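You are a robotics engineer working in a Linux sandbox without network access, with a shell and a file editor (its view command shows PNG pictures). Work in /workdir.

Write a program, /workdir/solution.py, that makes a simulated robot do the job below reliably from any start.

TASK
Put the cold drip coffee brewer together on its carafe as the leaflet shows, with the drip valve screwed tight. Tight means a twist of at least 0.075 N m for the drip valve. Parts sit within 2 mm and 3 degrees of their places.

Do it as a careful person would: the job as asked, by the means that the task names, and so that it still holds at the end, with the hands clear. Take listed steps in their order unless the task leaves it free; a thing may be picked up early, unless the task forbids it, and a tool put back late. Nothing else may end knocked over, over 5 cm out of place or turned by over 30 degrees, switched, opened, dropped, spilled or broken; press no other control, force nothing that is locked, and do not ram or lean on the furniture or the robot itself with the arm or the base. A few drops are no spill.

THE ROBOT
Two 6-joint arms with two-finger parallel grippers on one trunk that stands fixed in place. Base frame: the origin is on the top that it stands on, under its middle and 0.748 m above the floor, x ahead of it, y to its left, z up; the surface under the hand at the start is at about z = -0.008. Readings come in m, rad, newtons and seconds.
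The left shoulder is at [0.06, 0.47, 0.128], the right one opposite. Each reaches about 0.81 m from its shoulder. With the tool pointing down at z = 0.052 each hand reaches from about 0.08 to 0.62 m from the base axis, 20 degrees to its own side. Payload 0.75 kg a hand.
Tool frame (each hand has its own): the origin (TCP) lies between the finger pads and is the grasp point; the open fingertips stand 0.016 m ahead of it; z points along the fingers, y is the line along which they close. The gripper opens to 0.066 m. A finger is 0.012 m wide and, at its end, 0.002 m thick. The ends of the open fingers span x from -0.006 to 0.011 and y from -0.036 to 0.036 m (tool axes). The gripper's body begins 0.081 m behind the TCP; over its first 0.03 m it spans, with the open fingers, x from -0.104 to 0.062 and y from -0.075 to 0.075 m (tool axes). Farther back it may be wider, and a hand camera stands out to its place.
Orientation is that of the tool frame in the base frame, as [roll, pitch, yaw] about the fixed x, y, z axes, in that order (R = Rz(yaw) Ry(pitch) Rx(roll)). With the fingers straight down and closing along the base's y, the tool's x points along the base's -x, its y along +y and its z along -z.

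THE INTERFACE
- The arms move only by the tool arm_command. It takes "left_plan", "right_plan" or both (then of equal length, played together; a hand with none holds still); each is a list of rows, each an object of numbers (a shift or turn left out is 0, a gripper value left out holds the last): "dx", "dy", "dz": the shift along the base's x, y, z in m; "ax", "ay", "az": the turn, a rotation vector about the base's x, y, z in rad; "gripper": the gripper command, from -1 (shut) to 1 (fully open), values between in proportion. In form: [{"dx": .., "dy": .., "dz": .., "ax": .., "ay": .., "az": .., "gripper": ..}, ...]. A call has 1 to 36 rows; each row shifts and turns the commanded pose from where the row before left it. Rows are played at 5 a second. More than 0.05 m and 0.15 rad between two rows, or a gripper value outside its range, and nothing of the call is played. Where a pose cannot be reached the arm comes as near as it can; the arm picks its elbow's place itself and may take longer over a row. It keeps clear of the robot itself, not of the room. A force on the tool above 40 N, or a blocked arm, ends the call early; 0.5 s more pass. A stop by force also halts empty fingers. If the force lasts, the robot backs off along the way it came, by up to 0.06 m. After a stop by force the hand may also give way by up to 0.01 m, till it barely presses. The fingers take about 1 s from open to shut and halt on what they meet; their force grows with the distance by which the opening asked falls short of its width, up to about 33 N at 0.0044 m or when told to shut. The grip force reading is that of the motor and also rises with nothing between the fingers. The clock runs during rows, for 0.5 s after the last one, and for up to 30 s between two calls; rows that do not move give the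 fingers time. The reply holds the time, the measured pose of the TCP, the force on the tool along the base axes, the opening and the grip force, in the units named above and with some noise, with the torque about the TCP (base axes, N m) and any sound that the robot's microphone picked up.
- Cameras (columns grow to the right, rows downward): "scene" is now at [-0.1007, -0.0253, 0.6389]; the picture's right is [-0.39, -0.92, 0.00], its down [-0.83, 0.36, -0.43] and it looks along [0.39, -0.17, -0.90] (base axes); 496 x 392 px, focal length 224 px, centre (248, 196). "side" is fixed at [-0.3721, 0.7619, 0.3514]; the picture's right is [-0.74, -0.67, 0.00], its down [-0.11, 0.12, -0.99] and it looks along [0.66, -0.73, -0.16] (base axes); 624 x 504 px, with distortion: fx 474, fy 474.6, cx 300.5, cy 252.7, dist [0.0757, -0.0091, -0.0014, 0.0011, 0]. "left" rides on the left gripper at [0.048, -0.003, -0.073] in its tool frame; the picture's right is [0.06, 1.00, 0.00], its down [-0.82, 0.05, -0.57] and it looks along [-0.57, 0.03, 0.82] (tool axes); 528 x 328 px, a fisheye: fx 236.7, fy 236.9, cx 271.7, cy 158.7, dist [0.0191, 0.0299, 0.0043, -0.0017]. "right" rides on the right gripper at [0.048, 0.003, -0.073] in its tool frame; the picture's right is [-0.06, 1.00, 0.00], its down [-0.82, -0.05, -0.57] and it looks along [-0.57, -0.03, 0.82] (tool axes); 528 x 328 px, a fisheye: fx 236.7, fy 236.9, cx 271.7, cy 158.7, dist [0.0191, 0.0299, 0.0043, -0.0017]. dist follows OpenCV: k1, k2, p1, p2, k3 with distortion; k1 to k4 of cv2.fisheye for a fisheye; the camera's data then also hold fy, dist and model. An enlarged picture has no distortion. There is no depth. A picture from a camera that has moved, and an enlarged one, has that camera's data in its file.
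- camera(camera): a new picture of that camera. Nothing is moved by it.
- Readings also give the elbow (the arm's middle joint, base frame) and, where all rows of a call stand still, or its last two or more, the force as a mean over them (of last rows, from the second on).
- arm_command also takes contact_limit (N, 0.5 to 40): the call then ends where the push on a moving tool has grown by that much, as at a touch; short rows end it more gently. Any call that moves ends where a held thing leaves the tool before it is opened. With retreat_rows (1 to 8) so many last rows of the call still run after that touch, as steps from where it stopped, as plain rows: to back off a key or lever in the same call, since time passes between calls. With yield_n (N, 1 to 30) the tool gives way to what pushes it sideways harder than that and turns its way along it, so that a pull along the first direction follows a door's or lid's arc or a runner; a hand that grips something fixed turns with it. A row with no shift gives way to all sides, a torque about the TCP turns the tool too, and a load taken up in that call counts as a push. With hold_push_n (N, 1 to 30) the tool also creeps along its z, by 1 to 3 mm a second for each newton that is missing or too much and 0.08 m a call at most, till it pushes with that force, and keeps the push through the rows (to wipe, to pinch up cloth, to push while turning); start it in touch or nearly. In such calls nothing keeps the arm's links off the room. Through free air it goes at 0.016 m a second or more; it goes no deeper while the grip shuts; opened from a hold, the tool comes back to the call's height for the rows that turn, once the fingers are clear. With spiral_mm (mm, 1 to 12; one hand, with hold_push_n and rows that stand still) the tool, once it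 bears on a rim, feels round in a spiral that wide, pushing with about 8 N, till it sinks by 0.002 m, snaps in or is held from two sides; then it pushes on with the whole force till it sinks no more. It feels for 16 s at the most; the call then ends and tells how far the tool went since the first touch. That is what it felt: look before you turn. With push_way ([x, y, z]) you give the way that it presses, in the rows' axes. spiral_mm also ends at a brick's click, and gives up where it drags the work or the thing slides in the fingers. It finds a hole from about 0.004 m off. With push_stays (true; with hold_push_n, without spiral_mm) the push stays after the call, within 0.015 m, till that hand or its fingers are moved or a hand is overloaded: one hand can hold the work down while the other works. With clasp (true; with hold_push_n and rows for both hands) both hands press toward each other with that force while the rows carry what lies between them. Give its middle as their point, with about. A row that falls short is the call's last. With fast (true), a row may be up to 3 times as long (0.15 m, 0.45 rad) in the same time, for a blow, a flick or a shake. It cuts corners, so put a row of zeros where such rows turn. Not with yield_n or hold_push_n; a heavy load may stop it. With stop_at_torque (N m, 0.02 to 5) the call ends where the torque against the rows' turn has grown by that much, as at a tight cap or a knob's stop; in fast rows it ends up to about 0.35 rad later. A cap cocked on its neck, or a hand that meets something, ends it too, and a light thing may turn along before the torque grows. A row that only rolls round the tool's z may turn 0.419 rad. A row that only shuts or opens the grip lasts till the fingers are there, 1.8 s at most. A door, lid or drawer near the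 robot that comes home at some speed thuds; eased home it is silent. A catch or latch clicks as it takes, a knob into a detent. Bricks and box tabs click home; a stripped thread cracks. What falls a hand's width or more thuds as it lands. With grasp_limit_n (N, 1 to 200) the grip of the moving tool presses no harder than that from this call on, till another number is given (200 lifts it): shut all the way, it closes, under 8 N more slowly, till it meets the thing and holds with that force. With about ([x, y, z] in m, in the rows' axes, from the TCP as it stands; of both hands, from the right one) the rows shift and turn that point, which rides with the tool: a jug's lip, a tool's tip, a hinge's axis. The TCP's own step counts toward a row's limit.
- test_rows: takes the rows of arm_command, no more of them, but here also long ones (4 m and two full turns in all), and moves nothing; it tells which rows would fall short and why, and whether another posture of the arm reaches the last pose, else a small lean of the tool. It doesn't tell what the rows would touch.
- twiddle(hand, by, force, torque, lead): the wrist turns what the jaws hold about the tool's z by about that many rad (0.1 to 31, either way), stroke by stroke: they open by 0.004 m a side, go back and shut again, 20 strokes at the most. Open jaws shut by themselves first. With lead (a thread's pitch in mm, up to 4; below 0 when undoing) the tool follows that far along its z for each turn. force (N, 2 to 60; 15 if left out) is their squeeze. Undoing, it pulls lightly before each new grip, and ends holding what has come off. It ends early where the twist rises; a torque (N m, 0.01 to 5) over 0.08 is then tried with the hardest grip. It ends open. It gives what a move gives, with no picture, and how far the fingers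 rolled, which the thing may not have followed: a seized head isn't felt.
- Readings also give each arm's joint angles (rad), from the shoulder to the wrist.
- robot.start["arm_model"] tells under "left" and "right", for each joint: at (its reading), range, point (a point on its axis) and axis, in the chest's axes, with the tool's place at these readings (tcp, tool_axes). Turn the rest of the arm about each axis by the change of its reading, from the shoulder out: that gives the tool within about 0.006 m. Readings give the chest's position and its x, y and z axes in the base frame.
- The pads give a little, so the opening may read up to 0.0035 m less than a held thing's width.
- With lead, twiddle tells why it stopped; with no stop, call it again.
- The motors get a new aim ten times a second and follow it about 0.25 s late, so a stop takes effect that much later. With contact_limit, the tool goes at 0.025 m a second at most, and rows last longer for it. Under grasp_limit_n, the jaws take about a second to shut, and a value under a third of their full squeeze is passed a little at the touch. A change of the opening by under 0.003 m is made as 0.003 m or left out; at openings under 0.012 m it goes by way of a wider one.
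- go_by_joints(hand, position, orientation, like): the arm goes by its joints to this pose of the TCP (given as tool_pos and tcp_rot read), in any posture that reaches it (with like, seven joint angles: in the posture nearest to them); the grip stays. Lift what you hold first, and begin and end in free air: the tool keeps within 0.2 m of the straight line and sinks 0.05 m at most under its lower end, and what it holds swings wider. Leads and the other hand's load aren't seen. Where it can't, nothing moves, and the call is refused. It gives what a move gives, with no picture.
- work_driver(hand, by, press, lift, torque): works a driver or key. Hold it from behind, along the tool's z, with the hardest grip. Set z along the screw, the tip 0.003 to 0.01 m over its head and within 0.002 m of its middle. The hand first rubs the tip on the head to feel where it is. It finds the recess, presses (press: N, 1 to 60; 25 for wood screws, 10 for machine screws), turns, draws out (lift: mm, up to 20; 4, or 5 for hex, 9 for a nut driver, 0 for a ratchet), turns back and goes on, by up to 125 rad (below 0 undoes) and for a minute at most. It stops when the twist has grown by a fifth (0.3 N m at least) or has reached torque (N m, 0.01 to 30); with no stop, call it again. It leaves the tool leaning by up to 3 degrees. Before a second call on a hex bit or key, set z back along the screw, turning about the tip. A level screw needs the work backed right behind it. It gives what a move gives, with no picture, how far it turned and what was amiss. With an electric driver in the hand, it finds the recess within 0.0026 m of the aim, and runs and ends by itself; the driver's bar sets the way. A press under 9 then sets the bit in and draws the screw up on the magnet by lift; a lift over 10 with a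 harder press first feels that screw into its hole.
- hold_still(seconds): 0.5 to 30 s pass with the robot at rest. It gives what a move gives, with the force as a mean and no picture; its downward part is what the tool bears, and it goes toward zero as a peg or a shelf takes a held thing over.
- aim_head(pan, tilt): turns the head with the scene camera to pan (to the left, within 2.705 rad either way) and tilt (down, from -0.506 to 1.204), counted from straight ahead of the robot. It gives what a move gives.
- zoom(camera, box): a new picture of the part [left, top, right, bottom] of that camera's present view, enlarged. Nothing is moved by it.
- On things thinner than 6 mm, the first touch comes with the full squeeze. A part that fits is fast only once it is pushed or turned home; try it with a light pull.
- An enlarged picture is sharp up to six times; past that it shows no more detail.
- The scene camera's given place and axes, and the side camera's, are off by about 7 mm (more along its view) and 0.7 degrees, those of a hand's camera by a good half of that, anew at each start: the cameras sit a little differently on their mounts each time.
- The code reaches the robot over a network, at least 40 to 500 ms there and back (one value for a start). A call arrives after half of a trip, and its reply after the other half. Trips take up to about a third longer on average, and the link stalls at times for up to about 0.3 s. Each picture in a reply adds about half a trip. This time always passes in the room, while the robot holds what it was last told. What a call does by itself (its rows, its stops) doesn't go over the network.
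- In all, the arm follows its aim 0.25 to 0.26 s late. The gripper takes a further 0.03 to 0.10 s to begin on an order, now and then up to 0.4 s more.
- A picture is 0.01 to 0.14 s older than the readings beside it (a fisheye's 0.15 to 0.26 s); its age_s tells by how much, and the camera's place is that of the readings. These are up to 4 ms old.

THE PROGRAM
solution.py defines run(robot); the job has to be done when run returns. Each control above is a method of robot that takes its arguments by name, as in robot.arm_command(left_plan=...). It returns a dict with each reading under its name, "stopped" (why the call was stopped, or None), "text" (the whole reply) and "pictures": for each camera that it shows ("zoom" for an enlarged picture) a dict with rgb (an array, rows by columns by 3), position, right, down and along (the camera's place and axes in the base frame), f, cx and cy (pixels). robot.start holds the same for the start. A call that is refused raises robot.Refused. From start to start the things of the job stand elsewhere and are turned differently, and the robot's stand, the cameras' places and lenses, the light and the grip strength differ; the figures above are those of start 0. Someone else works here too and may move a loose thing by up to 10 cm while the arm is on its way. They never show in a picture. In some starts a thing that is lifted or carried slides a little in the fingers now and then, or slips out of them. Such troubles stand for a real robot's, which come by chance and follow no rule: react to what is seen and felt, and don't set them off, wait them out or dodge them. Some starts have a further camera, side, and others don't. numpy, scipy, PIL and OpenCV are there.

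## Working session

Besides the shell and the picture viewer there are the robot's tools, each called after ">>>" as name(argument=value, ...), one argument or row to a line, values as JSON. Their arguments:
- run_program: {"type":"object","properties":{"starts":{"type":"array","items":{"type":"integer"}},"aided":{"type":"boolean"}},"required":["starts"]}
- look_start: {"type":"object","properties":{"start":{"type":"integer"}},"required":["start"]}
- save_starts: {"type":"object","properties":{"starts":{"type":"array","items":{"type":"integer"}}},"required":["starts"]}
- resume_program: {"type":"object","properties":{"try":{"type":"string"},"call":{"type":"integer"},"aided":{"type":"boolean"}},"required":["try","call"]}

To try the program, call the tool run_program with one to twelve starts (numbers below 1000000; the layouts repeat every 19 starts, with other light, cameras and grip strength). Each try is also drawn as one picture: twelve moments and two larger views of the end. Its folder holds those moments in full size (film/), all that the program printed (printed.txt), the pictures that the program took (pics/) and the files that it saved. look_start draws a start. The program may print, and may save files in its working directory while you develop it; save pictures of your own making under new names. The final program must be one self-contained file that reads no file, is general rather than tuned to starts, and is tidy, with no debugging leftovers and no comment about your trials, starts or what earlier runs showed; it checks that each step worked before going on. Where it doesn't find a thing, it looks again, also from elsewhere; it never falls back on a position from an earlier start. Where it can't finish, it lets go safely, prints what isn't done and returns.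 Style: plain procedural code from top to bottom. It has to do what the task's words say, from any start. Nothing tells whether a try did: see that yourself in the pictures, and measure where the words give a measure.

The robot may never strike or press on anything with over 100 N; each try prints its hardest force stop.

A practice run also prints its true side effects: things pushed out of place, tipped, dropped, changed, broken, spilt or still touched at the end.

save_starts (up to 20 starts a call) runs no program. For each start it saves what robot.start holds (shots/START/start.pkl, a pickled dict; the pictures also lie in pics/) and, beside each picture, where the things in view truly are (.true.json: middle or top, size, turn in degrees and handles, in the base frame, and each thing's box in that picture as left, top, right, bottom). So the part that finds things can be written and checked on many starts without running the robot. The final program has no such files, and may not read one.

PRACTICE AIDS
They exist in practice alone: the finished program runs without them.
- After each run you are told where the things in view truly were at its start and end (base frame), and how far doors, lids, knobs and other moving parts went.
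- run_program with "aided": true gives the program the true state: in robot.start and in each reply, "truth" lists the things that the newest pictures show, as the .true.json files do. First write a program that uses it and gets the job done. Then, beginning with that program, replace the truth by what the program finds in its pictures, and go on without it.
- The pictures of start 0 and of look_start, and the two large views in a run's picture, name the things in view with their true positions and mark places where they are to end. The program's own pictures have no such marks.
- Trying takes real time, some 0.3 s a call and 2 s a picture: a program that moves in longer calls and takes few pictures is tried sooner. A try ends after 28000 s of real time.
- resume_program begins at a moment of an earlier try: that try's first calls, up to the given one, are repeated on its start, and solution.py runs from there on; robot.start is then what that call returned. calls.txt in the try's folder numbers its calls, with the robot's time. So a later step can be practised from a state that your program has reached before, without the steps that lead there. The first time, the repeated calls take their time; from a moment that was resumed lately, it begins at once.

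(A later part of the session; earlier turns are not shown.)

View /workdir/runs/039_start59/film.png

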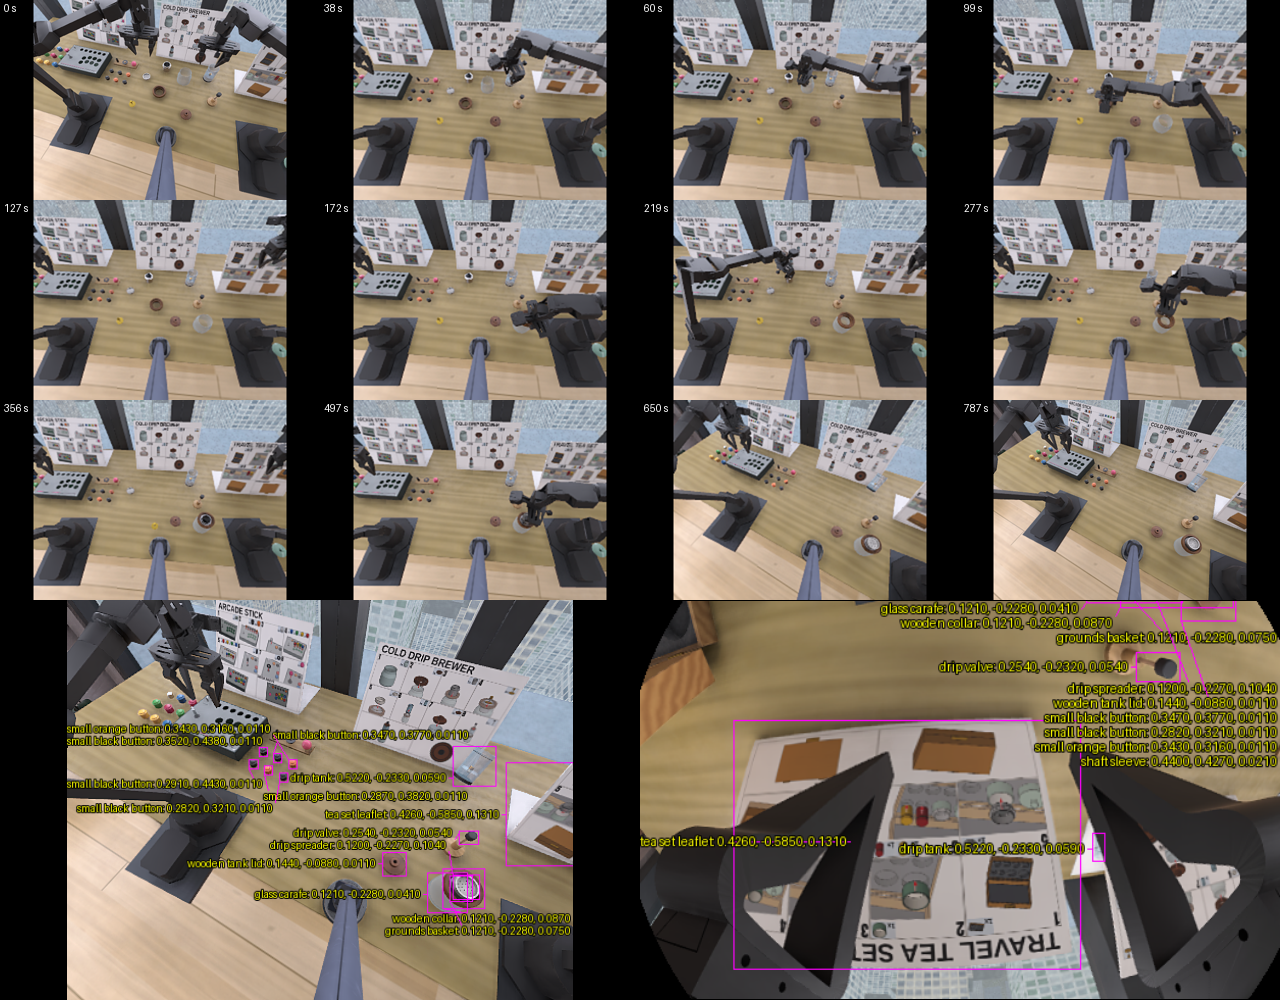

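```bash
cd /workdir && cat src/a_base.py src/f_job.py
```

```text
"""Puts the cold drip brewer together on its carafe and screws the drip valve tight.

Every part is a body of revolution, so it is found by fitting its outline to the edges in a picture.
One Kalman filter holds the places of the parts and the errors of the arms and cameras.
"""
from types import SimpleNamespace

import cv2
import numpy as np
from numpy.linalg import inv, norm, solve
from scipy.spatial import ConvexHull
from scipy.spatial.transform import Rotation

MM = 0.001
UP = np.array([0.0, 0.0, 1.0])

# ---------------------------------------------------------------- the parts (mm)

# Cross-sections as (radius, height). Solid ones hide what lies behind them, glass does not.
SOLID = {
    "collar": [[(24.15, 0), (30.4, 0), (32.2, 1.8), (32.2, 9), (41, 9), (41, 22), (40, 23), (32.85, 23),
                (31.65, 21.8), (31.65, 14), (25.15, 14), (24.15, 13), (24.15, 0)]],
    "lid": [[(3.8, 0), (25.9, 0), (27.3, 1.4), (27.3, 6.9), (31, 6.9), (31, 11.9), (30, 13), (12, 13),
             (12, 25), (11, 26), (5.5, 26), (3.8, 24), (3.8, 0)]],
    "basket": [[(0, 0), (21.4, 0), (23.35, 1.9), (23.35, 40), (27, 40), (27, 42.1), (23.35, 42.1),
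                (23.35, 52), (21.25, 52), (20.3, 50.9), (20.3, 3), (0, 3)]],
    "tank": [[(4, 33.4), (7, 33.4), (7, 50.1), (5.65, 50.1), (4, 47.6), (4, 33.4)],
             [(31.01, 2.2), (31.1, 2.2), (31.1, 12.1), (31.01, 12.1), (31.01, 2.2)]],
    "spreader": [[(0, 0), (18.5, 0), (19.7, 1.2), (19.7, 6), (24.5, 6), (24.5, 17), (21.4, 17), (21.4, 8),
                  (0, 8)]],
    "stand": [[(0, 0), (28, 0), (28, 12), (10.95, 12), (10.95, 45), (0, 45)]],
    "valve": [[(0, 0), (2, 0), (3, 2), (3, 85), (9, 85), (10.55, 85.7), (11, 87), (11, 101.2),
               (10.35, 102.3), (8.9, 103), (0, 103)]],
    "filter": [[(0, 0), (18.5, 0), (19.6, 0.9), (19.6, 2.9), (1.95, 2.9), (1.95, 28.5), (6, 29), (6.5, 29.8),
                (6.5, 38.6), (6.2, 39.5), (5, 40), (0, 40)]],
    "carafe": [],
}
GLASS = {
    "carafe": [[(0, 0), (38, 0), (43, 5.6), (43, 51.2), (36, 69), (36, 84.2), (34.5, 85), (33, 84.2),
                (33, 68.5), (39.9, 50.9), (39.9, 8.6), (0, 8.6)]],
    "tank": [[(31, 12.01), (31, 106), (27.85, 106)], [(31, 93.5)], [(31, 92)], [(27.85, 36.1)]],
}
# Corners (section, index) so gentle that they show only on the silhouette.
GENTLE = {
    "carafe": [(0, i) for i in (2, 3, 4, 8, 9)],
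    "filter": [(0, i) for i in range(5, 11)],
    "valve": [(0, i) for i in range(4, 10)],
    "tank": [(0, 0), (2, 0)],
    "stand": [(0, 3)],
    "basket": [(0, 4)],
}
SECTIONS = {name: [np.array(s) * MM for s in SOLID[name] + GLASS.get(name, [])] for name in SOLID}
RADIUS = {name: np.vstack(SECTIONS[name])[:, 0].max() for name in SOLID}
HEIGHT = {name: np.vstack(SECTIONS[name])[:, 1].max() for name in SOLID}

# The leaflet's steps: what each part sits on, and how high its foot lies above that part's foot.
STEPS = {
    "collar": ("carafe", 76.5), "basket": ("collar", -24.8), "filter": ("basket", 2.5), "spreader": ("basket", 45.6),
    "tank": ("collar", 14), "lid": ("tank", 99), "valve": ("tank", 43.5),
}
VALVE_IN_STAND = 3.7
# The two corners of its cross-section on which a part lies when it has toppled.
TOPPLED = {"basket": ((23.35, 1.9), (27, 40)), "filter": ((19.6, 2.9), (6.5, 38.6)), "tank": ((31.1, 12.1), (31, 106)),
           "valve": ((3, 2), (11, 87))}
TIGHT = 0.075   # N m

# The share of a part's outline that has to lie on edges for the head's camera to be sure of it.
SURE = {"collar": 0.62, "lid": 0.66, "basket": 0.64, "tank": 0.6, "spreader": 0.74, "stand": 0.7, "valve": 0.75,
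        "filter": 0.72, "carafe": 0.54}

# How a part is held: distance of the grip from its axis (a wall is pinched where the part is too wide),
# height of the fingertips, width between them, and how much wider they open to let go.
GRIPS = {
    "carafe": (34.5, 75, 3, 16), "collar": (32.6, 6.5, 17, 14), "basket": (0, 44.3, 46.7, 6),
    "filter": (0, 33.5, 13, 4.2), "spreader": (0, 7, 49, 10), "tank": (0, 86, 62, 8), "lid": (0, 15.5, 24, 14),
    "valve": (0, 88, 22, 14),
}

# ---------------------------------------------------------------- the robot (m)

SHOULDER = {"left": np.array([0.06, 0.47, 0.1278]), "right": np.array([0.06, -0.47, 0.1278])}
UPPER_ARM, UPPER_LEAN, FOREARM, HAND = 0.3059, 0.1962, 0.3, 0.1998
WRIST_REACH, LINK_RADIUS = 0.582, 0.04
JOINT_LOW = np.array([-2.9, -1.7, 0.1, -1.4, -1.7, -2.85])
JOINT_HIGH = np.array([2.9, 1.18, 3.0, 1.4, 2.13, 2.85])
FULL_GAP = 0.066
STROKE = 2.75                           # how far the wrist rolls to either side when screwing
STIFFNESS = 120                         # of the shoulder and the elbow, N m / rad
TIPS = np.array([0.004, 0.0, 0.016])    # the point between the fingertips, in the tool frame
HAND_VIEW = [150, 0, 390, 150]          # the part of a hand camera's view that shows the work
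# Upright cylinders (x, y, radius, top) around the head's pole and the arms' feet.
OWN_BODY = [(0, 0, 0.055, 0.06), (0, 0, 0.035, 0.16), (-0.035, 0, 0.035, 1), (0.06, 0.47, 0.075, 0.18),
            (0.06, -0.47, 0.075, 0.18)]


class GiveUp(Exception):
    """The job cannot be finished."""


    """A step did not work and has to be tried anew."""


# ---------------------------------------------------------------- frames and kinematics

def rot(vector):
    return cv2.Rodrigues(np.array(vector, float))[0]


def frame(shift=(0, 0, 0), turn=(0, 0, 0)):
    pose = np.eye(4)
    pose[:3, :3] = turn if np.ndim(turn) == 2 else rot(turn)
    pose[:3, 3] = shift
    return pose


def apply(pose, points):
    return points @ pose[:3, :3].T + pose[:3, 3]


def nudged(pose, step):
    """The pose shifted and turned about its own origin by six numbers."""
    return frame(pose[:3, 3] + step[:3], rot(step[3:]) @ pose[:3, :3])


def step_between(start, end):
    turn = Rotation.from_matrix(end[:3, :3] @ start[:3, :3].T).as_rotvec()
    return np.r_[end[:3, 3] - start[:3, 3], turn]


def raised(pose, by):
    return frame(UP * by) @ pose


def tilt_of(pose):
    return np.arccos(np.clip(pose[2, 2], -1, 1))


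def elbow_of(hand, q):
    return SHOULDER[hand] + rot([0, 0, q[0]]) @ rot([0, q[1] + UPPER_LEAN, 0])[:, 2] * UPPER_ARM


def forward(hand, q):
    forearm = rot([0, 0, q[0]]) @ rot([0, q[1] + q[2], 0])
    tool = forearm @ rot([0, 0, q[3]]) @ rot([0, q[4], 0]) @ rot([0, 0, q[5]])
    return frame(elbow_of(hand, q) + forearm[:, 2] * FOREARM + tool[:, 2] * HAND, tool)


def wrist_of(hand, pose):
    return pose[:3, 3] - pose[:3, 2] * HAND - SHOULDER[hand]


def inverse(hand, pose):
    wrist = wrist_of(hand, pose)
    waist = np.arctan2(wrist[1], wrist[0])
    bend = np.arccos(min(1, (wrist @ wrist - UPPER_ARM ** 2 - FOREARM ** 2) / (2 * UPPER_ARM * FOREARM)))
    upper = np.arctan2(norm(wrist[:2]), wrist[2])
    upper -= np.arctan2(FOREARM * np.sin(bend), UPPER_ARM + FOREARM * np.cos(bend))
    rest = (rot([0, 0, waist]) @ rot([0, upper + bend, 0])).T @ pose[:3, :3]
    return np.array([waist, upper - UPPER_LEAN, bend + UPPER_LEAN, np.arctan2(rest[1, 2], rest[0, 2]),
                     tilt_of(rest), np.arctan2(rest[2, 1], -rest[2, 0])])


# ---------------------------------------------------------------- what the robot believes

NOWHERE = frame([-9, 0, 0])


def new_world(robot):
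    """All that is known: the filter's state, what rests on what, and the last readings."""
    w = SimpleNamespace(robot=robot, slot={}, arms={}, random=np.random.default_rng(0), failures=0,
                        first_overview=None, overview=None, places=[])
    w.spread = {"table": [0.01], "scene": [0.008] * 3 + [0.014] * 3}
    for hand in SHOULDER:
        w.spread[hand, "joints"] = [0.04, 0.025, 0.025, 0.08, 0.04, 0.04]
        w.spread[hand, "sag"] = [0.01, 0.01]
        w.spread[hand, "base"] = [0.007] * 3 + [0.015, 0.015, 0]
        w.spread[hand, "tool"] = [0.003] * 3 + [0.005] * 3
        w.spread[hand, "wander"] = [0.0008] * 3 + [0.003] * 3
        w.spread[hand, "camera"] = [0.004] * 3 + [0.005] * 3
        arm = w.arms[hand] = SimpleNamespace(held=None, open_gap=FULL_GAP, way=np.ones(6, int))
        arm.lag = np.array([[-2, 4, -12, -2, -2, -2], [2, 11, 0, 2, 2, 2]]) * 0.001
    size = 0
    for key, spread in {**w.spread, **{name: [0] * 6 for name in SOLID}}.items():
        w.slot[key] = slice(size, size + len(spread))
        size += len(spread)
    w.mean, w.cov = np.zeros(size), np.zeros((size, size))
    w.rests = {name: ("table", NOWHERE) for name in SOLID}
    start_afresh(w)
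    rest_on(w, "valve", "stand", frame(UP * VALVE_IN_STAND * MM), doubt(1.5, 0.5, 0.015))
    take_readings(w, robot.start)
    for hand, arm in w.arms.items():
        arm.order, arm.last_look = arm.q, arm.q
        arm.mount = inv(forward(hand, arm.q)) @ given_camera(robot.start["pictures"][hand])
    return w


def take_readings(w, reply):
    for hand, arm in w.arms.items():
        turn = Rotation.from_euler("xyz", reply[hand + "_tcp_rot"]).as_matrix()
        arm.q = inverse(hand, frame(reply[hand + "_tool_pos"], turn))
        arm.posture = reply[hand + "_joint angles"]
        arm.gap = reply[hand + "_finger_gap"]
        arm.push = reply[hand + "_wrist_force"][2]
        arm.twist = -turn[:, 2] @ reply[hand + "_wrist_torque"]


def given_camera(picture):
    axes = np.array([picture["right"], picture["down"], picture["along"]]).T
    return frame(picture["position"], Rotation.from_matrix(axes).as_matrix())


def loosen(w, key, spread, keep=1.0):
    """Keeps that share of what is known about an entry of the state, and adds new doubt to it."""
    slot = w.slot[key]
    w.mean[slot] *= keep
    w.cov[slot] *= keep
    w.cov[:, slot] *= keep
    w.cov[slot, slot] += np.diag(np.square(spread))


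def doubt(sideways, along, tilt, spin=0):
    return [sideways * MM, sideways * MM, along * MM, tilt, tilt, spin]


def play_in_hand(name, mm):
    """How a part may move between the fingers. The valve's lean hardly shows in a picture, so it is allowed little."""
    return doubt(mm, 1.4 * mm, mm * (0.008 if name == "valve" else 0.028))


def rest_on(w, name, parent, pose, spread):
    """From now on the part goes with its parent (table, part or hand), in whose frame it has this pose."""
    w.rests[name] = (parent, pose)
    loosen(w, name, spread, keep=0)


def lose_sight_of(w, name):
    rest_on(w, name, "table", NOWHERE, doubt(0, 0, 0))
    w.surveyed = False


def start_afresh(w):
    """Forgets where the things stand and what was learnt about the arms and cameras."""
    for key, spread in w.spread.items():
        loosen(w, key, spread, keep=0)
    for name in on_table(w):
        lose_sight_of(w, name)
    for arm in w.arms.values():
        arm.known = False


def sure(w, name):
    """The score that proves a part. After failures a little less will do, in case the light is poor."""
    return SURE[name] - 0.02 * min(w.failures, 4)


def lost(w):
    return [name for name in on_table(w) if w.rests[name][1][0, 3] == NOWHERE[0, 3]]


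def true_tool(w, hand, q, state=None):
    """Where the tool really is when the motors read q."""
    state = w.mean if state is None else state
    joints, sag, base, tool, wander = (state[w.slot[hand, k]] for k in ("joints", "sag", "base", "tool", "wander"))
    forearm_load = 0.5 * np.sin(q[1] + q[2])
    q = q + joints + [0, sag[0] * (0.9 * np.sin(q[1] + UPPER_LEAN) + forearm_load), sag[1] * forearm_load, 0, 0, 0]
    stand = nudged(frame(SHOULDER[hand]), base) @ frame(-SHOULDER[hand])
    return nudged(stand @ forward(hand, q), wander) @ frame(tool[:3], tool[3:])


def joints_for(w, hand, pose):
    """What the motors must read for the tool really to be at this pose."""
    aim = pose
    for _ in range(5):
        q = inverse(hand, aim)
        aim = pose @ inv(true_tool(w, hand, q)) @ forward(hand, q)
    return inverse(hand, aim)


def pose_of(w, name, state=None):
    """The pose of the table, a tool or a part in the base frame.

    A part's error is a shift of its top and a turn about it, in the table's axes or else in its own.
    """
    state = w.mean if state is None else state
    if name == "table":
        return frame(UP * state[w.slot["table"]])
    if name in w.arms:
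        return true_tool(w, name, w.arms[name].q, state)
    parent, pose = w.rests[name]
    top, error = UP * HEIGHT[name], state[w.slot[name]]
    at_top = nudged(pose @ frame(top), error) if parent == "table" else pose @ nudged(frame(top), error)
    return pose_of(w, parent, state) @ at_top @ frame(-top)


def camera_of(w, view, state=None):
    state = w.mean if state is None else state
    if view.camera == "scene":
        return view.given @ nudged(np.eye(4), state[w.slot["scene"]])
    mount = nudged(w.arms[view.camera].mount, state[w.slot[view.camera, "camera"]])
    return pose_of(w, view.camera, state) @ mount


def pile(w, name):
    """The part and all that rests on it."""
    return [name] + [above for child, (parent, _) in w.rests.items() if parent == name for above in pile(w, child)]


def on_table(w):
    return [name for name in SOLID if w.rests[name][0] == "table"]


def is_toppled(w, name):
    """Whether the part lies on its side, or is held as it was picked up from there."""
    return abs(w.rests[name][1][2, 2]) < np.cos(0.7)


# ---------------------------------------------------------------- moving parts about the table

def look_bare(w, spots, radius):
    """Around which of these places the head's last picture shows nothing but the table."""
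    disc = around(np.linspace(0, radius, 24)[:, None], YAWS, 0).reshape(-1, 3)
    pixels = project(w.overview, apply(inv(camera_of(w, w.overview)), spots[:, None] + disc))
    edges = cv2.remap(norm(edge_map(w.overview, 1), axis=2), pixels.astype(np.float32), None, cv2.INTER_LINEAR)
    return edges.max(1) < 0.48


def free_spots(w, name, farthest, room):
    """Bare places on the table, at most so far from the right shoulder, the handiest first."""
    spots = np.mgrid[0.12:0.42:0.015, -0.45:0.13:0.015, 0:1].reshape(3, -1).T + pose_of(w, "table")[:3, 3]
    reach = norm((spots - SHOULDER["right"])[:, :2], axis=1)
    cylinders = obstacles(w, [name])
    gaps = (norm(spots[:, None, :2] - cylinders[:, :2], axis=2) - cylinders[:, 2]).min(1) - RADIUS[name]
    outside, bare = overhang(w, spots), look_bare(w, spots, RADIUS[name] + 0.012)
    usable = (reach > 0.21) & (reach < farthest) & (gaps > 0.015) & (outside < 0.03) & bare
    cost = norm(spots - pose_of(w, name)[:3, 3], axis=1) - 10 * np.minimum(gaps, room)
    cost += 3 * np.maximum(outside, -0.03) + 3 * np.maximum(reach, farthest - 0.05)
    return [spots[i] for i in np.argsort(cost) if usable[i]]


def set_down(w, hand, groups, next_grips=()):
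    """Puts the held part on the table, in the best pose of the first group that has a fit one.

    A pose is fit if the hand gets there, with its present grip and with the next ones.
    """
    name = w.arms[hand].held
    points = hand_points(w, hand, w.arms[hand].gap + 0.012)
    grips = [present_grip(w, hand), *next_grips]
    for places in groups:
        choices = [[raised(place @ grip, above) for grip in grips[::-1] for above in (0, 0.03)] for place in places]
        index = best_choice(w, hand, choices, points, [])
        if index is not None:
            break
    else:
        w.surveyed = False
        raise Again(f"there is no free place for the {name}")
    place = places[index]
    travel(w, hand, raised(place @ present_grip(w, hand), 0.035))
    look(w, hand)
    settle(w, hand, raised(place @ present_grip(w, hand), 0.01), 2 * MM)
    lower(w, hand, place @ present_grip(w, hand), press=MM)
    rest_on(w, name, "table", inv(pose_of(w, "table")) @ place, doubt(3, 0.3, 0.003, 0.03 * tilt_of(place)))
    let_go(w, hand)
    look(w, hand, name)
    if hand == "left":
        park(w, hand)


def shift(w, hand, name, farthest, room):
    """Stands a part on a free place of the table, at most so far from the right shoulder."""
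    pick(w, hand, name, ASLANT if is_toppled(w, name) else MOVING[hand])
    set_down(w, hand, ([frame(spot, UP * yaw) for yaw in YAWS] for spot in free_spots(w, name, farthest, room)))


def distance_from(w, hand, name):
    return norm((pose_of(w, name)[:3, 3] - SHOULDER[hand])[:2])


def bring_near(w, name, farthest):
    """Has the left hand pass a part over if it lies too far away for the right one."""
    far = distance_from(w, "right", name) > max(farthest, distance_from(w, "left", name))
    if w.arms["left"].held == name or (far and name in on_table(w) and free_spots(w, name, farthest - 0.015, 0)):
        shift(w, "left", name, farthest - 0.015, 0.04)


def stand_carafe(w):
    """Makes sure that the bare carafe stands where the right hand can work from straight above."""
    if "carafe" in on_table(w) and 0.2 < distance_from(w, "right", "carafe") < 0.405:
        return
    if w.arms["right"].held not in (None, "carafe"):
        shift(w, "right", w.arms["right"].held, 0.52, 0.04)
    bring_near(w, "carafe", 0.64)
    shift(w, "right", "carafe", 0.39, 0.06)


def lay_ready(w, hand, name):
    """Lays a toppled part where there is room, turned so that the hand can take it aslant."""
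    pick(w, hand, name, STEEP)
    groups = (frame(spot) @ ways_to_lie(name) for spot in free_spots(w, name, 0.5, 0.1)[::3])
    set_down(w, hand, groups, grips_for(w, name, ASLANT)[:1] if hand == "right" else [])


def pick_toppled(w, name):
    """Gets a toppled part into the right hand in a grip that can turn it upright."""
    holder, pose = w.rests[name]
    if holder == "left" or (holder == "table" and choose_grip(w, "right", name, STEEP + ASLANT) is None):
        lay_ready(w, "left", name)
    if tilt_of(pose) < np.pi - 1.3 if holder == "right" else choose_grip(w, "right", name, ASLANT) is None:
        lay_ready(w, "right", name)
    pick(w, "right", name, ASLANT)


# ---------------------------------------------------------------- screwing

def over_valve(w):
    """The tool's pose around the valve's knob, with the wrist rolled back."""
    pose = frame(apply(pose_of(w, "valve"), UP * (0.089 + TIPS[2])), [0, np.pi, 0])
    return pose @ frame(turn=-UP * (STROKE + joints_for(w, "right", pose)[5]))


def roll(w, angle, pace, **limits):
    """Rolls the right wrist and no other joint. Tells whether it was stopped."""
    arm = w.arms["right"]
    count = int(abs(angle) / pace) + 1
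    turn = forward("right", arm.order)[:3, 2] * angle / count
    rows = [dict(zip(("ax", "ay", "az"), turn.tolist()))] * count + [{"dx": 0.0}]
    arm.order = arm.order + [0, 0, 0, 0, 0, angle]
    stopped = command(w, "right", rows, **limits)
    if stopped and "torque" not in stopped:
        raise Again(stopped)
    return stopped


def screw_stroke(w, push, enough):
    """Grips the knob, turns it as far as the wrist or the thread goes, and lets go. Gives the angle and the twist.

    Pushing down meanwhile keeps the tank from turning along. A little push stays to the end, so as not to lift it.
    """
    arm = w.arms["right"]
    settle(w, "right", over_valve(w))
    set_gap(w, "right", 0)
    if not is_gripped(arm, "valve"):
        raise Again("the fingers did not close on the valve")
    at_ease = np.where(levers(arm.q), arm.q + lag_of(arm, arm.q).mean(0), arm.order)

    def push_with(newtons):
        order = at_ease + levers(arm.q) * newtons / STIFFNESS
        send(w, "right", [np.r_[order[:5], arm.q[5]]], 0.006)

    push_with(push)
    twists = [0, 0]
    if roll(w, 2 * STROKE - 0.2, 0.16, stop_at_torque=TIGHT):
        push_with(push)
        while len(twists) < 10 and np.mean(twists[-2:]) < enough:
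            roll(w, 0.04, 0.015)
            twists.append(arm.twist)
    angle = arm.q[5] + STROKE
    push_with(2.5)
    set_gap(w, "right", 0.042)
    roll(w, -STROKE - arm.order[5], 0.4)
    return angle, np.mean(twists[-2:])


def screw_in(w):
    """Turns the valve down its thread until it withstands more than the twist asked for.

    If it does so before the end of its three turns, a new grip has to confirm that.
    The wrist's own friction, read after rolling back with open fingers, does not count as twist.
    """
    travel(w, "right", raised(over_valve(w), 0.03))
    turned, friction, was_tight = 0, 0.04, False
    for _ in range(12):
        look(w, "right", "carafe")
        angle, twist = screw_stroke(w, 12 if turned < 19 else 15, friction + 2 * TIGHT)
        turned, friction = turned + angle, max(abs(w.arms["right"].twist), 0.04)
        tight = twist > friction + 1.3 * TIGHT
        if tight and (turned > 17 or (was_tight and angle < 1)):
            return let_go(w, "right")
        was_tight = tight
    raise GiveUp("the valve does not get tight")


# ---------------------------------------------------------------- the job

def fit_part(w, name):
    """Does one step of the leaflet, going on from wherever an earlier attempt has left the part."""
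    if w.rests[name][0] == STEPS[name][0]:
        travel(w, "right", frame(apply(pose_of(w, name), UP * HEIGHT[name]) + UP * 0.06, [0, np.pi, 0]))
        if sits_right(w, name):
            return
    if pile(w, "carafe") == ["carafe"]:
        stand_carafe(w)
    if is_toppled(w, name):
        pick_toppled(w, name)
        if name != "valve":
            shift(w, "right", name, 0.55, 0.04)
    bring_near(w, name, 0.565 if name == "filter" else 0.6)
    pick(w, "right", name, (0, 0.1) if name == "filter" else (0, 0.1, 0.2, 0.3, 0.4))
    put_on(w, *STEPS[name])
    if not sits_right(w, name):
        raise Again(f"the {name} does not sit in its place")


def note_loss(w, arm):
    """A part has left the fingers: into the place that it was over, or to somewhere on the table."""
    name, arm.held = arm.held, None
    for part, (parent, rise) in [*STEPS.items(), ("valve", ("stand", VALVE_IN_STAND))]:
        if part == name and norm((pose_of(w, name)[:3, 3] - seat_of(w, parent, rise))[:2]) < 0.012:
            return rest_on(w, name, parent, frame(UP * rise * MM), doubt(1.5, 1, 0.015))
    lose_sight_of(w, name)


def back_off(w):
    """Brings the hands into free air after a step has failed."""
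    for hand, arm in w.arms.items():
        take_readings(w, w.robot.hold_still(seconds=0.5))
        if arm.held and not is_gripped(arm, arm.held):
            note_loss(w, arm)
        if arm.held:
            loosen(w, arm.held, doubt(2, 3, 0.05))
            lift(w, hand, 0.02)
        elif arm.gap < FULL_GAP - MM:
            let_go(w, hand)
            w.surveyed = False
        take_command(w, hand)


def keep_trying(w, step, *arguments):
    w.failures = 0
    while True:
        try:
            if w.failures:
                back_off(w)
            if w.failures in (3, 6) and not any(arm.held for arm in w.arms.values()):
                start_afresh(w)
            if not w.surveyed:
                survey(w)
            return step(w, *arguments)
        except (Again, w.robot.Refused) as trouble:
            w.failures += 1
            if w.failures == 8:
                raise GiveUp(trouble) from None


def clear_hands(w):
    """Puts down what the hands still hold, and takes them away from the work."""
    for hand, arm in w.arms.items():
        if arm.held == "valve":
            put_on(w, "stand", VALVE_IN_STAND)
        elif arm.held:
            shift(w, hand, arm.held, 0.7, 0.03)
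        elif arm.gap < FULL_GAP - MM:
            let_go(w, hand)
        park(w, hand)


def run(robot):
    w = new_world(robot)
    to_do = [(f"fit the {name}", fit_part, name) for name in STEPS] + [("screw the valve tight", screw_in)]
    try:
        for hand in w.arms:
            take_command(w, hand)
        while to_do:
            keep_trying(w, *to_do[0][1:])
            to_do.pop(0)
        print("The brewer is put together and its valve is tight.")
    except (GiveUp, robot.Refused) as trouble:
        print(f"Not done: {', '.join(step[0] for step in to_do)} ({trouble}).")
    try:
        w.surveyed = True
        keep_trying(w, clear_hands)
    except GiveUp as trouble:
        print(f"Not done: clear the hands ({trouble}).")
```

```bash
cd /workdir && cat src/b_vision.py src/e_skills.py
```

```text
# ---------------------------------------------------------------- outlines

WHITE = 353   # the level in a view from which on the camera is blinded


def make_view(camera, picture, gap=None):
    image = cv2.GaussianBlur(np.sqrt(picture["rgb"].astype(np.float32) + 10) * 22, (0, 0), 0.8)
    grey = image.mean(2, keepdims=True)
    return SimpleNamespace(camera=camera, given=given_camera(picture), image=grey + (image - grey) * 2.5, gap=gap,
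                           f=picture["f"], centre=np.array([picture["cx"], picture["cy"]]) - 0.5, maps={})


def project(view, points):
    return view.centre + view.f * points[..., :2] / np.maximum(points[..., 2:], 0.005)


def shares(count):
    """Evenly spaced numbers between 0 and 1, four for each of so many pieces."""
    return (np.arange(count * 4) + 0.5).reshape(count, 4) / (count * 4)


def around(radius, angle, height):
    return np.stack(np.broadcast_arrays(radius * np.cos(angle), radius * np.sin(angle), height), -1)


def part_outline(name, eye):
    """Short pieces of the part's rims and silhouette as seen from eye, and a point just outside each."""
    pieces, probes = [], []
    distance, bearing = norm(eye[:2]) + 1e-9, np.arctan2(eye[1], eye[0])
    fine = np.clip(0.2 / norm(eye - UP * HEIGHT[name]), 1, 2)
    for k, section in enumerate(SECTIONS[name]):
        sides = np.diff(section, axis=0)
        lengths = norm(sides, axis=1)
        outward = np.c_[sides[:, 1], -sides[:, 0]] / lengths[:, None]
        closed = len(section) > 2 and np.array_equal(section[0], section[-1])
        for i, (r, z) in enumerate(section[:len(section) - closed]):
            if r == 0 or (i and lengths[i - 1] < 0.3 * MM):
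                continue
            angles = bearing + 2 * np.pi * shares(int(min(fine * max(800 * r, 10 * fine), 28)))
            if (k, i) in GENTLE.get(name, []):
                sight = np.broadcast_arrays(distance * np.cos(angles.mean(1) - bearing) - r, eye[2] - z)
                angles = angles[((outward[[i - 1, i]] @ sight).prod(0) < 0) & (i > 0)]
            near = [outward[j] for j in (i - 1, i) if (j >= 0 or closed) and j < len(sides)]
            probe = section[i] + 0.05 * MM * sum(near)
            pieces.append(around(r, angles, z))
            probes.append(around(probe[0], angles.mean(1), probe[1]))
        for (r, z), side, length, (out, up) in zip(section, sides, lengths, outward):
            grazing = out * r + up * (z - eye[2])
            if abs(out) < 0.3 or length < 2.5 * MM or abs(grazing) > 0.98 * abs(out) * distance:
                continue
            along = shares(int(np.ceil(fine * length / 0.0053)))
            for angle in bearing + np.arccos(grazing / (out * distance)) * np.array([1, -1]):
                pieces.append(around(r + along * side[0], angle, z + along * side[1]))
                probes.append(pieces[-1].mean(1) + 0.1 * MM * around(out, angle, up))
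    return np.concatenate(pieces), np.concatenate(probes)


def both_fingers(points, gap):
    """Points given in mm from a finger's pad, in the tool frame for either finger."""
    points = np.array(points) * MM + [0, gap / 2, 0]
    return [points, points * [1, -1, 1]]


def finger_outline(gap):
    edges = [((15.2, 15.5, -14), (9.1, 3, 16), 8), ((9.1, 0, 16), (-0.35, 0, 16), 4),
             ((-0.35, 0, 16), (-11.3, 3, -14), 8)]
    pieces = [a + np.subtract(b, a) * (0.08 + 0.84 * shares(count))[..., None] for a, b, count in edges]
    return np.concatenate(both_fingers(np.concatenate(pieces), gap))


def behind_fingers(gap, eye, points):
    """Which of the points a finger hides from the eye, all in the tool frame."""
    wedge = [(x, y, 16) for x in (-0.4, 9.1) for y in (0, 3)] + [(x, y, -52) for x in (-25.5, 23) for y in (6.9, 31)]
    knuckle = [(x, y, z) for x, z in ((20, -36), (28.5, -42), (31, -50), (-25, -55)) for y in (6, 30)]
    hidden = np.zeros(len(points), bool)
    for corners in both_fingers(wedge, gap) + both_fingers(knuckle, gap):
        faces = ConvexHull(corners).equations
        near, far = (p @ faces[:, :3].T + faces[:, 3] - 0.8 * MM for p in (eye, points))
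        crossing = near / (near - far + 1e-12)
        hidden |= np.where(far < near, crossing, 0).max(1) < np.where(far > near, crossing, 1).min(1)
    return hidden


def hidden_by(name, eye, points):
    """Which of the points the part hides from the eye, all in the part's frame."""
    hidden, sight = np.zeros(len(points), bool), eye - points
    flat, level = points[:, :2], sight[:, :2]
    with np.errstate(all="ignore"):
        for section in SECTIONS[name][:len(SOLID[name])]:
            for (r0, z0), (r1, z1) in zip(section[:-1], section[1:]):
                if z0 == z1:
                    t = (z0 - points[:, 2]) / sight[:, 2]
                    r = norm(flat + t[:, None] * level, axis=1)
                    hidden |= (t > 0) & (t < 1) & ((r - r0) * (r - r1) < 0)
                    continue
                slope = (r1 - r0) / (z1 - z0)
                r, dr = r0 + slope * (points[:, 2] - z0), slope * sight[:, 2]
                a, b, c = (level ** 2).sum(1) - dr ** 2, (flat * level).sum(1) - r * dr, (flat ** 2).sum(1) - r ** 2
                t = (-b + np.sqrt(b * b - a * c) * [[1], [-1]]) / a
                z = points[:, 2] + t * sight[:, 2]
                hidden |= ((t > 0) & (t < 1) & ((z - z0) * (z - z1) < 0)).any(0)
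    return hidden


def visible_outline(view, name, poses):
    """The pieces of a thing's outline that the view shows, given all poses in the camera's frame."""
    if name in SHOULDER:
        return apply(poses[name], finger_outline(view.gap))
    pieces, probes = (apply(poses[name], points) for points in part_outline(name, inv(poses[name])[:3, 3]))
    pixels, size = project(view, pieces), np.array(view.image.shape[1::-1])
    shown = ((pixels > 3) & (pixels < size - 4)).all((1, 2)) & (norm(pixels[:, 0] - pixels[:, -1], axis=1) > 0.7)
    if view.camera in poses:
        back = inv(poses[view.camera])
        ends = apply(back, pieces[shown][:, [0, 3]].reshape(-1, 3))
        shown[shown] = ~behind_fingers(view.gap, back[:3, 3], ends).reshape(-1, 2).any(1)
    for other, pose in poses.items():
        if other in SOLID and shown.any():
            middle = apply(pose, UP * HEIGHT[other] / 2)
            passing = norm(np.cross(probes[shown], middle), axis=1) / norm(probes[shown], axis=1)
            if passing.min() < np.hypot(RADIUS[other], HEIGHT[other] / 2):
                back = inv(pose)
                shown[shown] = ~hidden_by(other, back[:3, 3], apply(back, probes[shown]))
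    return pieces[shown]


# ---------------------------------------------------------------- fitting outlines to edges

def normals_of(pixels):
    tangent = np.gradient(pixels, axis=1)
    tangent /= norm(tangent, axis=2, keepdims=True) + 1e-9
    return tangent[..., ::-1] * [1, -1]


def edge_map(view, shrink):
    """Strength and direction of the edges in the shrunken view, as vectors at twice their angle."""
    if shrink not in view.maps:
        small = cv2.resize(view.image, None, fx=1 / shrink, fy=1 / shrink, interpolation=cv2.INTER_AREA)
        small = cv2.GaussianBlur(small, (0, 0), 0.6)
        dx, dy = cv2.Sobel(small, -1, 1, 0) / 8, cv2.Sobel(small, -1, 0, 1) / 8
        xx, yy, xy = (dx * dx).sum(2), (dy * dy).sum(2), (dx * dy).sum(2)
        strongest = cv2.dilate(xx + yy, np.ones((3, 3))) + 25
        view.maps[shrink] = cv2.GaussianBlur(np.dstack([xx - yy, 2 * xy]) / strongest[..., None], (0, 0), 1)
    return view.maps[shrink]


def rough_scores(view, pieces, moves):
    """How well the pieces lie along edges of their own direction, after each of the moves."""
    shrink = max(1, round(view.f * MM / pieces[..., 2].mean()))
    nx, ny = normals_of(project(view, pieces[:, [0, 3]]))[:, 0].T
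    at = (project(view, pieces.mean(1) + moves) + 0.5) / shrink - 0.5
    found = cv2.remap(edge_map(view, shrink), at.astype(np.float32), None, cv2.INTER_LINEAR)
    return (found[..., 0] @ (nx * nx - ny * ny) + found[..., 1] @ (2 * nx * ny)) / len(pieces)


def edges_across(view, pixels, reach):
    """Offset and strength (0 to 1) of the edges that run beside each piece."""
    steps = np.arange(-reach - 1, reach + 1.01, 0.5)
    at = (pixels[:, :, None] + normals_of(pixels)[:, :, None] * steps[:, None]).reshape(-1, len(steps), 2)
    colours = cv2.remap(view.image, at.astype(np.float32), None, cv2.INTER_CUBIC, borderMode=cv2.BORDER_REPLICATE)
    colours = colours.reshape(len(pixels), 4, len(steps), 3).mean(1)
    slope = norm(colours[:, 2:] - colours[:, :-2], axis=2)
    before, here, after = slope[:, :-2], slope[:, 1:-1], slope[:, 2:]
    offset = steps[2:-2] + 0.25 * np.clip((before - after) / np.minimum(before + after - 2 * here, -1e-6), -1, 1)
    return offset, ((here > before) & (here >= after)) * here ** 2 / (here ** 2 + 16)


def outline_and_motion(view, names, poses):
    """The visible pieces of these things, and how their middles move with the things' six numbers each."""
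    pieces, motion = [], []
    for i, name in enumerate(names):
        pieces.append(visible_outline(view, name, poses))
        lever = pieces[-1].mean(1) - poses[name][:3, 3]
        motion.append(np.zeros((len(lever), 3, 6 * len(names))))
        motion[-1][:, :, 6 * i:6 * i + 3] = np.eye(3)
        motion[-1][:, :, 6 * i + 3:6 * i + 6] = np.cross(lever[:, None], np.eye(3))
    return np.concatenate(pieces), np.concatenate(motion)


def search(w, view, names, poses, prior):
    """A few different corrections, likely under the prior, that bring the outlines near to edges."""
    pieces, motion = outline_and_motion(view, names, poses)
    some = w.random.permutation(len(pieces))[:140]
    pieces, motion = pieces[some], motion[some].reshape(-1, len(prior))
    root = np.linalg.cholesky(prior)
    modes = np.linalg.svd(motion @ root, full_matrices=False)[2][:6] @ root.T

    def moves(trials):
        return (trials @ (modes @ motion.T)).reshape(-1, len(pieces), 3)

    def rated(trials):
        return rough_scores(view, pieces, moves(trials)).reshape(trials.shape[:-1]) - 0.002 * (trials ** 2).sum(-1)

    trials = 1.3 * w.random.standard_normal((6000, 6))
    best = trials[np.argsort(-rated(trials))[:40]]
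    for scale in (0.5, 0.3, 0.15):
        trials = best[:, None] + np.linspace(0, scale, 40)[:, None] * w.random.standard_normal((40, 40, 6))
        best = trials[np.arange(40), rated(trials).argmax(1)]
    chosen = []
    for trial in best[np.argsort(-rated(best))]:
        if all(norm(moves(trial - other), axis=2).mean() > 0.004 for other in chosen):
            chosen.append(trial)
    return chosen[:4] @ modes


def refine(view, names, poses, prior, change):
    """Draws the outlines onto the nearest edges. Gives the score, the correction and the edges' information.

    A piece in white glare, where no edge can show, scores as much as it would by chance.
    A correction gains nothing by hiding pieces that ought to be seen.
    """
    expected = len(outline_and_motion(view, names, poses)[0])
    widest = max(1.5, 1.5 * MM * view.f / max(poses[names[0]][2, 3], 0.1))
    for width in [*np.geomspace(widest, 1, 5), 1, 1]:
        now = {**poses, **{name: nudged(poses[name], step) for name, step in zip(names, change.reshape(-1, 6))}}
        pieces, motion = outline_and_motion(view, names, now)
        if len(pieces) < 12:
            return 0.0, change, None
        pixels, middle = project(view, pieces), pieces.mean(1)
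        across = normals_of(pixels).mean(1) * view.f / middle[:, 2:]
        flow = np.einsum("pi,pij->pj", np.c_[across, -(across * middle[:, :2]).sum(1) / middle[:, 2]], motion)
        offset, strength = edges_across(view, pixels, np.ceil(3 * width + 1))
        step = np.zeros(len(change))
        for _ in range(12):
            weight = strength * np.exp(-0.5 * ((offset - (flow @ step)[:, None]) / width) ** 2)
            trust = 1 / (weight.sum(1) + 0.3) / width ** 2
            information = flow.T @ (flow * (trust * weight.sum(1))[:, None])
            pull = flow.T @ (trust * (weight * offset).sum(1))
            step = solve(prior @ information + np.eye(len(step)), prior @ pull - change)
        change = change + step
    glare = cv2.remap(view.image, pixels.astype(np.float32), None, cv2.INTER_LINEAR).min((1, 2)) > WHITE
    return np.maximum(weight.max(1), 0.3 * glare).sum() / max(len(pieces), 0.9 * expected), change, information


def poses_in(w, view, names, state=None):
    eye = inv(camera_of(w, view, state))
    return {name: eye @ pose_of(w, name, state) for name in names}


def expectation(w, view, names, state):
    """The things' poses in the camera's frame, their derivative by the state, and their covariance."""
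    poses = np.array(list(poses_in(w, view, names, state).values()))
    slope = np.zeros((6 * len(names), len(state)))
    for i in np.flatnonzero(np.diag(w.cov)):
        other = state.copy()
        other[i] += 1e-6
        moved = np.array(list(poses_in(w, view, names, other).values()))
        turn = moved[:, :3, :3] @ poses[:, :3, :3].transpose(0, 2, 1)
        slope[:, i] = np.c_[(moved - poses)[:, :3, 3], turn[:, [2, 0, 1], [1, 2, 0]]].ravel() * 1e6
    prior = slope @ w.cov @ slope.T
    for i, place in enumerate(poses[:, :3, 3]):
        prior[6 * i:6 * i + 3, 6 * i:6 * i + 3] += np.outer(place, place) * 0.003 ** 2 + np.eye(3) * 0.0001 ** 2
        prior[6 * i + 3:6 * i + 6, 6 * i + 3:6 * i + 6] += np.eye(3) * 0.004 ** 2
    return poses, slope, prior


def observe(w, view, names, enough=0.5):
    """Fits these things in the view and learns from it if they match.

    Gives the share of their outline that lies on edges, or None if too little of it can be seen.
    """
    poses = poses_in(w, view, [*w.rests, *w.arms])
    if sum(len(visible_outline(view, name, poses)) for name in names) < 25:
        return None
    prior = expectation(w, view, names, w.mean)[2]
    starts = [np.zeros(len(prior)), *search(w, view, names, poses, prior)]
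    score, change, information = max((refine(view, names, poses, prior, s) for s in starts), key=lambda fit: fit[0])
    if score >= enough:
        fitted = [nudged(poses[name], step) for name, step in zip(names, change.reshape(-1, 6))]
        pull, state = solve(prior, change), w.mean
        for _ in range(3):
            expected, slope, prior = expectation(w, view, names, state)
            miss = np.concatenate([step_between(a, b) for a, b in zip(expected, fitted)]) + slope @ (state - w.mean)
            gain = w.cov @ slope.T @ inv(np.eye(len(prior)) + information @ prior)
            state = w.mean + gain @ (information @ miss + pull)
        cov = w.cov - gain @ information @ slope @ w.cov
        w.mean, w.cov = state, (cov + cov.T) / 2
    return score


def track(w, view, name, enough, spread):
    """Observes a part with all on it. It is taken to have moved, by about that spread, if that fits clearly better."""
    before = w.mean.copy(), w.cov.copy()
    stayed = observe(w, view, pile(w, name), enough)
    if stayed is None:
        return None
    after, better = (w.mean, w.cov), max(enough, stayed + 0.04)
    w.mean, w.cov = before
    loosen(w, name, spread)
    moved = observe(w, view, pile(w, name), better)
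    if moved < better:
        w.mean, w.cov = after
        return stayed
    return moved



# ---------------------------------------------------------------- taking and placing

YAWS = np.linspace(0, 2 * np.pi, 36, endpoint=False)
# Leans of the tool: to move a standing part, to move a toppled one, and to turn a toppled one upright.
MOVING = {"left": (0.25, 0.35, 0.5, 0.62), "right": (0, 0.15, 0.3, 0.45, 0.6)}
STEEP, ASLANT = (0, 0.12, -0.35), (0.76, 0.68)


def foot_of(w, name):
    parent = w.rests[name][0]
    return name if parent == "table" else foot_of(w, parent)


def grip_frame(name, lean):
    """The tool's pose in the frame of a part that it holds."""
    aside, height = np.array(GRIPS[name][:2]) * MM
    return frame([0, aside, height], [0, np.pi - lean, 0]) @ frame(-TIPS)


def approach_gap(w, name):
    aside, _, width, play = GRIPS[name]
    cramped = aside or w.rests[name][0] == "basket"
    return min(FULL_GAP, (width + (play if cramped else 18)) * MM)


def is_gripped(arm, name):
    """Whether the fingers rest on the part. The collar still holds if it has slid to its thinner upper wall."""
    width = GRIPS[name][2] * MM
    return max(1.5 * MM, width - (0.011 if name == "collar" else 0.0045)) < arm.gap < width + 0.0045


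def grips_for(w, name, leans):
    """Tool poses in the part's frame that lean so far from the vertical.

    A toppled part is gripped a little below its axis, with the hand leaning over its top. Turned upright,
    the long valve is seen only if the hand's camera comes above it, and the low filter needs the camera below.
    """
    if not is_toppled(w, name):
        return [frame(turn=UP * yaw) @ grip_frame(name, lean) for lean in leans for yaw in YAWS]
    fallen = tilt_of(ways_to_lie(name)[0])
    above, below = (np.pi, -1), (0, 1)
    sides = {("valve", ASLANT): [above], ("filter", ASLANT): [below]}.get((name, leans), [above, below])
    return [frame([3 * MM, 0, 3 * MM], UP * (yaw + aside)) @ grip_frame(name, sign * (fallen - lean))
            for lean in leans for yaw, sign in sides for aside in (0, -0.28, 0.28)]


def grip_pose(w, name, grip):
    """Where the tool has to be for this grip. The small lean of a standing part is left out."""
    pose, level = pose_of(w, name), UP * GRIPS[name][1] * MM
    return (pose if is_toppled(w, name) else frame(apply(pose, level) - level)) @ grip


def choose_grip(w, hand, name, leans):
    grips = grips_for(w, name, leans)
    choices = [[pose, raised(pose, 0.04)] for pose in grip_pose(w, name, grips)]
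    index = best_choice(w, hand, choices, hand_points(w, hand, approach_gap(w, name)), pile(w, foot_of(w, name)))
    return None if index is None else grips[index]


def pick(w, hand, name, leans):
    """Takes a part up, unless the hand has it already."""
    arm = w.arms[hand]
    if arm.held == name:
        return
    foot = foot_of(w, name)
    park(w, "right" if hand == "left" else "left")
    set_gap(w, hand, FULL_GAP)
    get_to_know(w, hand)
    grip = choose_grip(w, hand, name, leans)
    if grip is None:
        w.surveyed = False
        raise Again(f"I cannot get at the {name}")
    depth = RADIUS[name] + 0.006 if is_toppled(w, name) else HEIGHT[name] - GRIPS[name][1] * MM

    def target(above=0.0):
        return raised(grip_pose(w, name, grip), above)

    travel(w, hand, target(depth + 0.04))
    look(w, hand, foot)
    settle(w, hand, target(depth + 0.012), 2 * MM)
    look(w, hand, foot)
    set_gap(w, hand, approach_gap(w, name))
    settle(w, hand, target(depth + 0.005))
    short = lower(w, hand, target())
    if short > 3 * MM:
        raise Again(f"the fingers met something over the {name}")
    if short < -1.3 * MM:
        settle(w, hand, target(), 0.5 * MM)
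    set_gap(w, hand, 0)
    if not is_gripped(arm, name) or arm.gap > (GRIPS[name][2] + 1.5) * MM:
        raise Again(f"the fingers did not close on the {name} where they should")
    rest_on(w, name, hand, inv(pose_of(w, hand)) @ pose_of(w, name), play_in_hand(name, 1.2))
    arm.held = name
    look(w, hand)
    lift(w, hand, 0.06 if name == "valve" else 0.035)
    look(w, hand)


def present_grip(w, hand):
    return inv(pose_of(w, w.arms[hand].held)) @ pose_of(w, hand)


def holding_at(w, hand, seat, yaw, above=0.0, back=0.0):
    """The tool's pose, turned by yaw, that holds its part upright with the foot so far above and behind a seat."""
    grip = present_grip(w, hand)
    return frame(seat + around(back, yaw, above), UP * (yaw - np.arctan2(-grip[0, 1], grip[1, 1]))) @ grip


def choose_yaw(w, hand, seat, but, *approach):
    points = hand_points(w, hand, w.arms[hand].gap + 0.012)
    choices = [[holding_at(w, hand, seat, yaw, *offset) for offset in ((0, 0), *approach)] for yaw in YAWS]
    index = best_choice(w, hand, choices, points, but)
    return None if index is None else YAWS[index]


def let_go(w, hand):
    arm = w.arms[hand]
    set_gap(w, hand, arm.gap + GRIPS[arm.held][3] * MM if arm.held else min(arm.gap + 0.012, arm.open_gap))
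    arm.held = None
    lift(w, hand, 0.045)
    set_gap(w, hand, FULL_GAP)


def seat_of(w, parent, rise):
    return apply(pose_of(w, parent), UP * rise * MM)


def put_on(w, parent, rise):
    """Sets what the right hand holds into another part, with its foot so many mm above that part's foot."""
    hand, name, foot = "right", w.arms["right"].held, foot_of(w, parent)
    sink = max(pose_of(w, n)[2, 3] + HEIGHT[n] for n in pile(w, foot)) - seat_of(w, parent, rise)[2]
    step_back = 0.09 if is_toppled(w, name) else 0.045
    yaw = choose_yaw(w, hand, seat_of(w, parent, rise), pile(w, foot), (sink + 0.014, 0), (sink + 0.014, step_back))
    if yaw is None:
        raise GiveUp(f"the {name}'s place is out of reach")

    def target(above, back=0.0):
        return holding_at(w, hand, seat_of(w, parent, rise), yaw, above, back)

    travel(w, hand, target(sink + 0.035, step_back))
    look(w, hand, foot)
    settle(w, hand, target(sink + 0.014), 2 * MM)
    look(w, hand)
    settle(w, hand, target(sink + 0.006))
    lower(w, hand, target(0), press=0.002)
    look(w, hand)
    if pose_of(w, name)[2, 3] - seat_of(w, parent, rise)[2] > 0.004:
        lift(w, hand, sink)
        raise Again(f"the {name} does not go into its place")
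    rest_on(w, name, parent, frame(UP * rise * MM), doubt(0.7, 1, 0.01))
    let_go(w, hand)


def sits_right(w, name):
    """Whether a part sits in its place, as the right hand sees it from above."""
    view = hand_view(w, "right")
    track(w, view, "carafe", 0.45, doubt(6, 0, 0))
    if (track(w, view, name, sure(w, name) - 0.15, doubt(4, 5, 0.12)) or 0) < sure(w, name) - 0.15:
        lose_sight_of(w, name)
        raise Again(f"the {name} is not on the brewer")
    off = w.mean[w.slot[name]]
    return norm(off[:2]) < 0.002 and abs(off[2]) < 0.003 and norm(off[3:]) < 0.05
```

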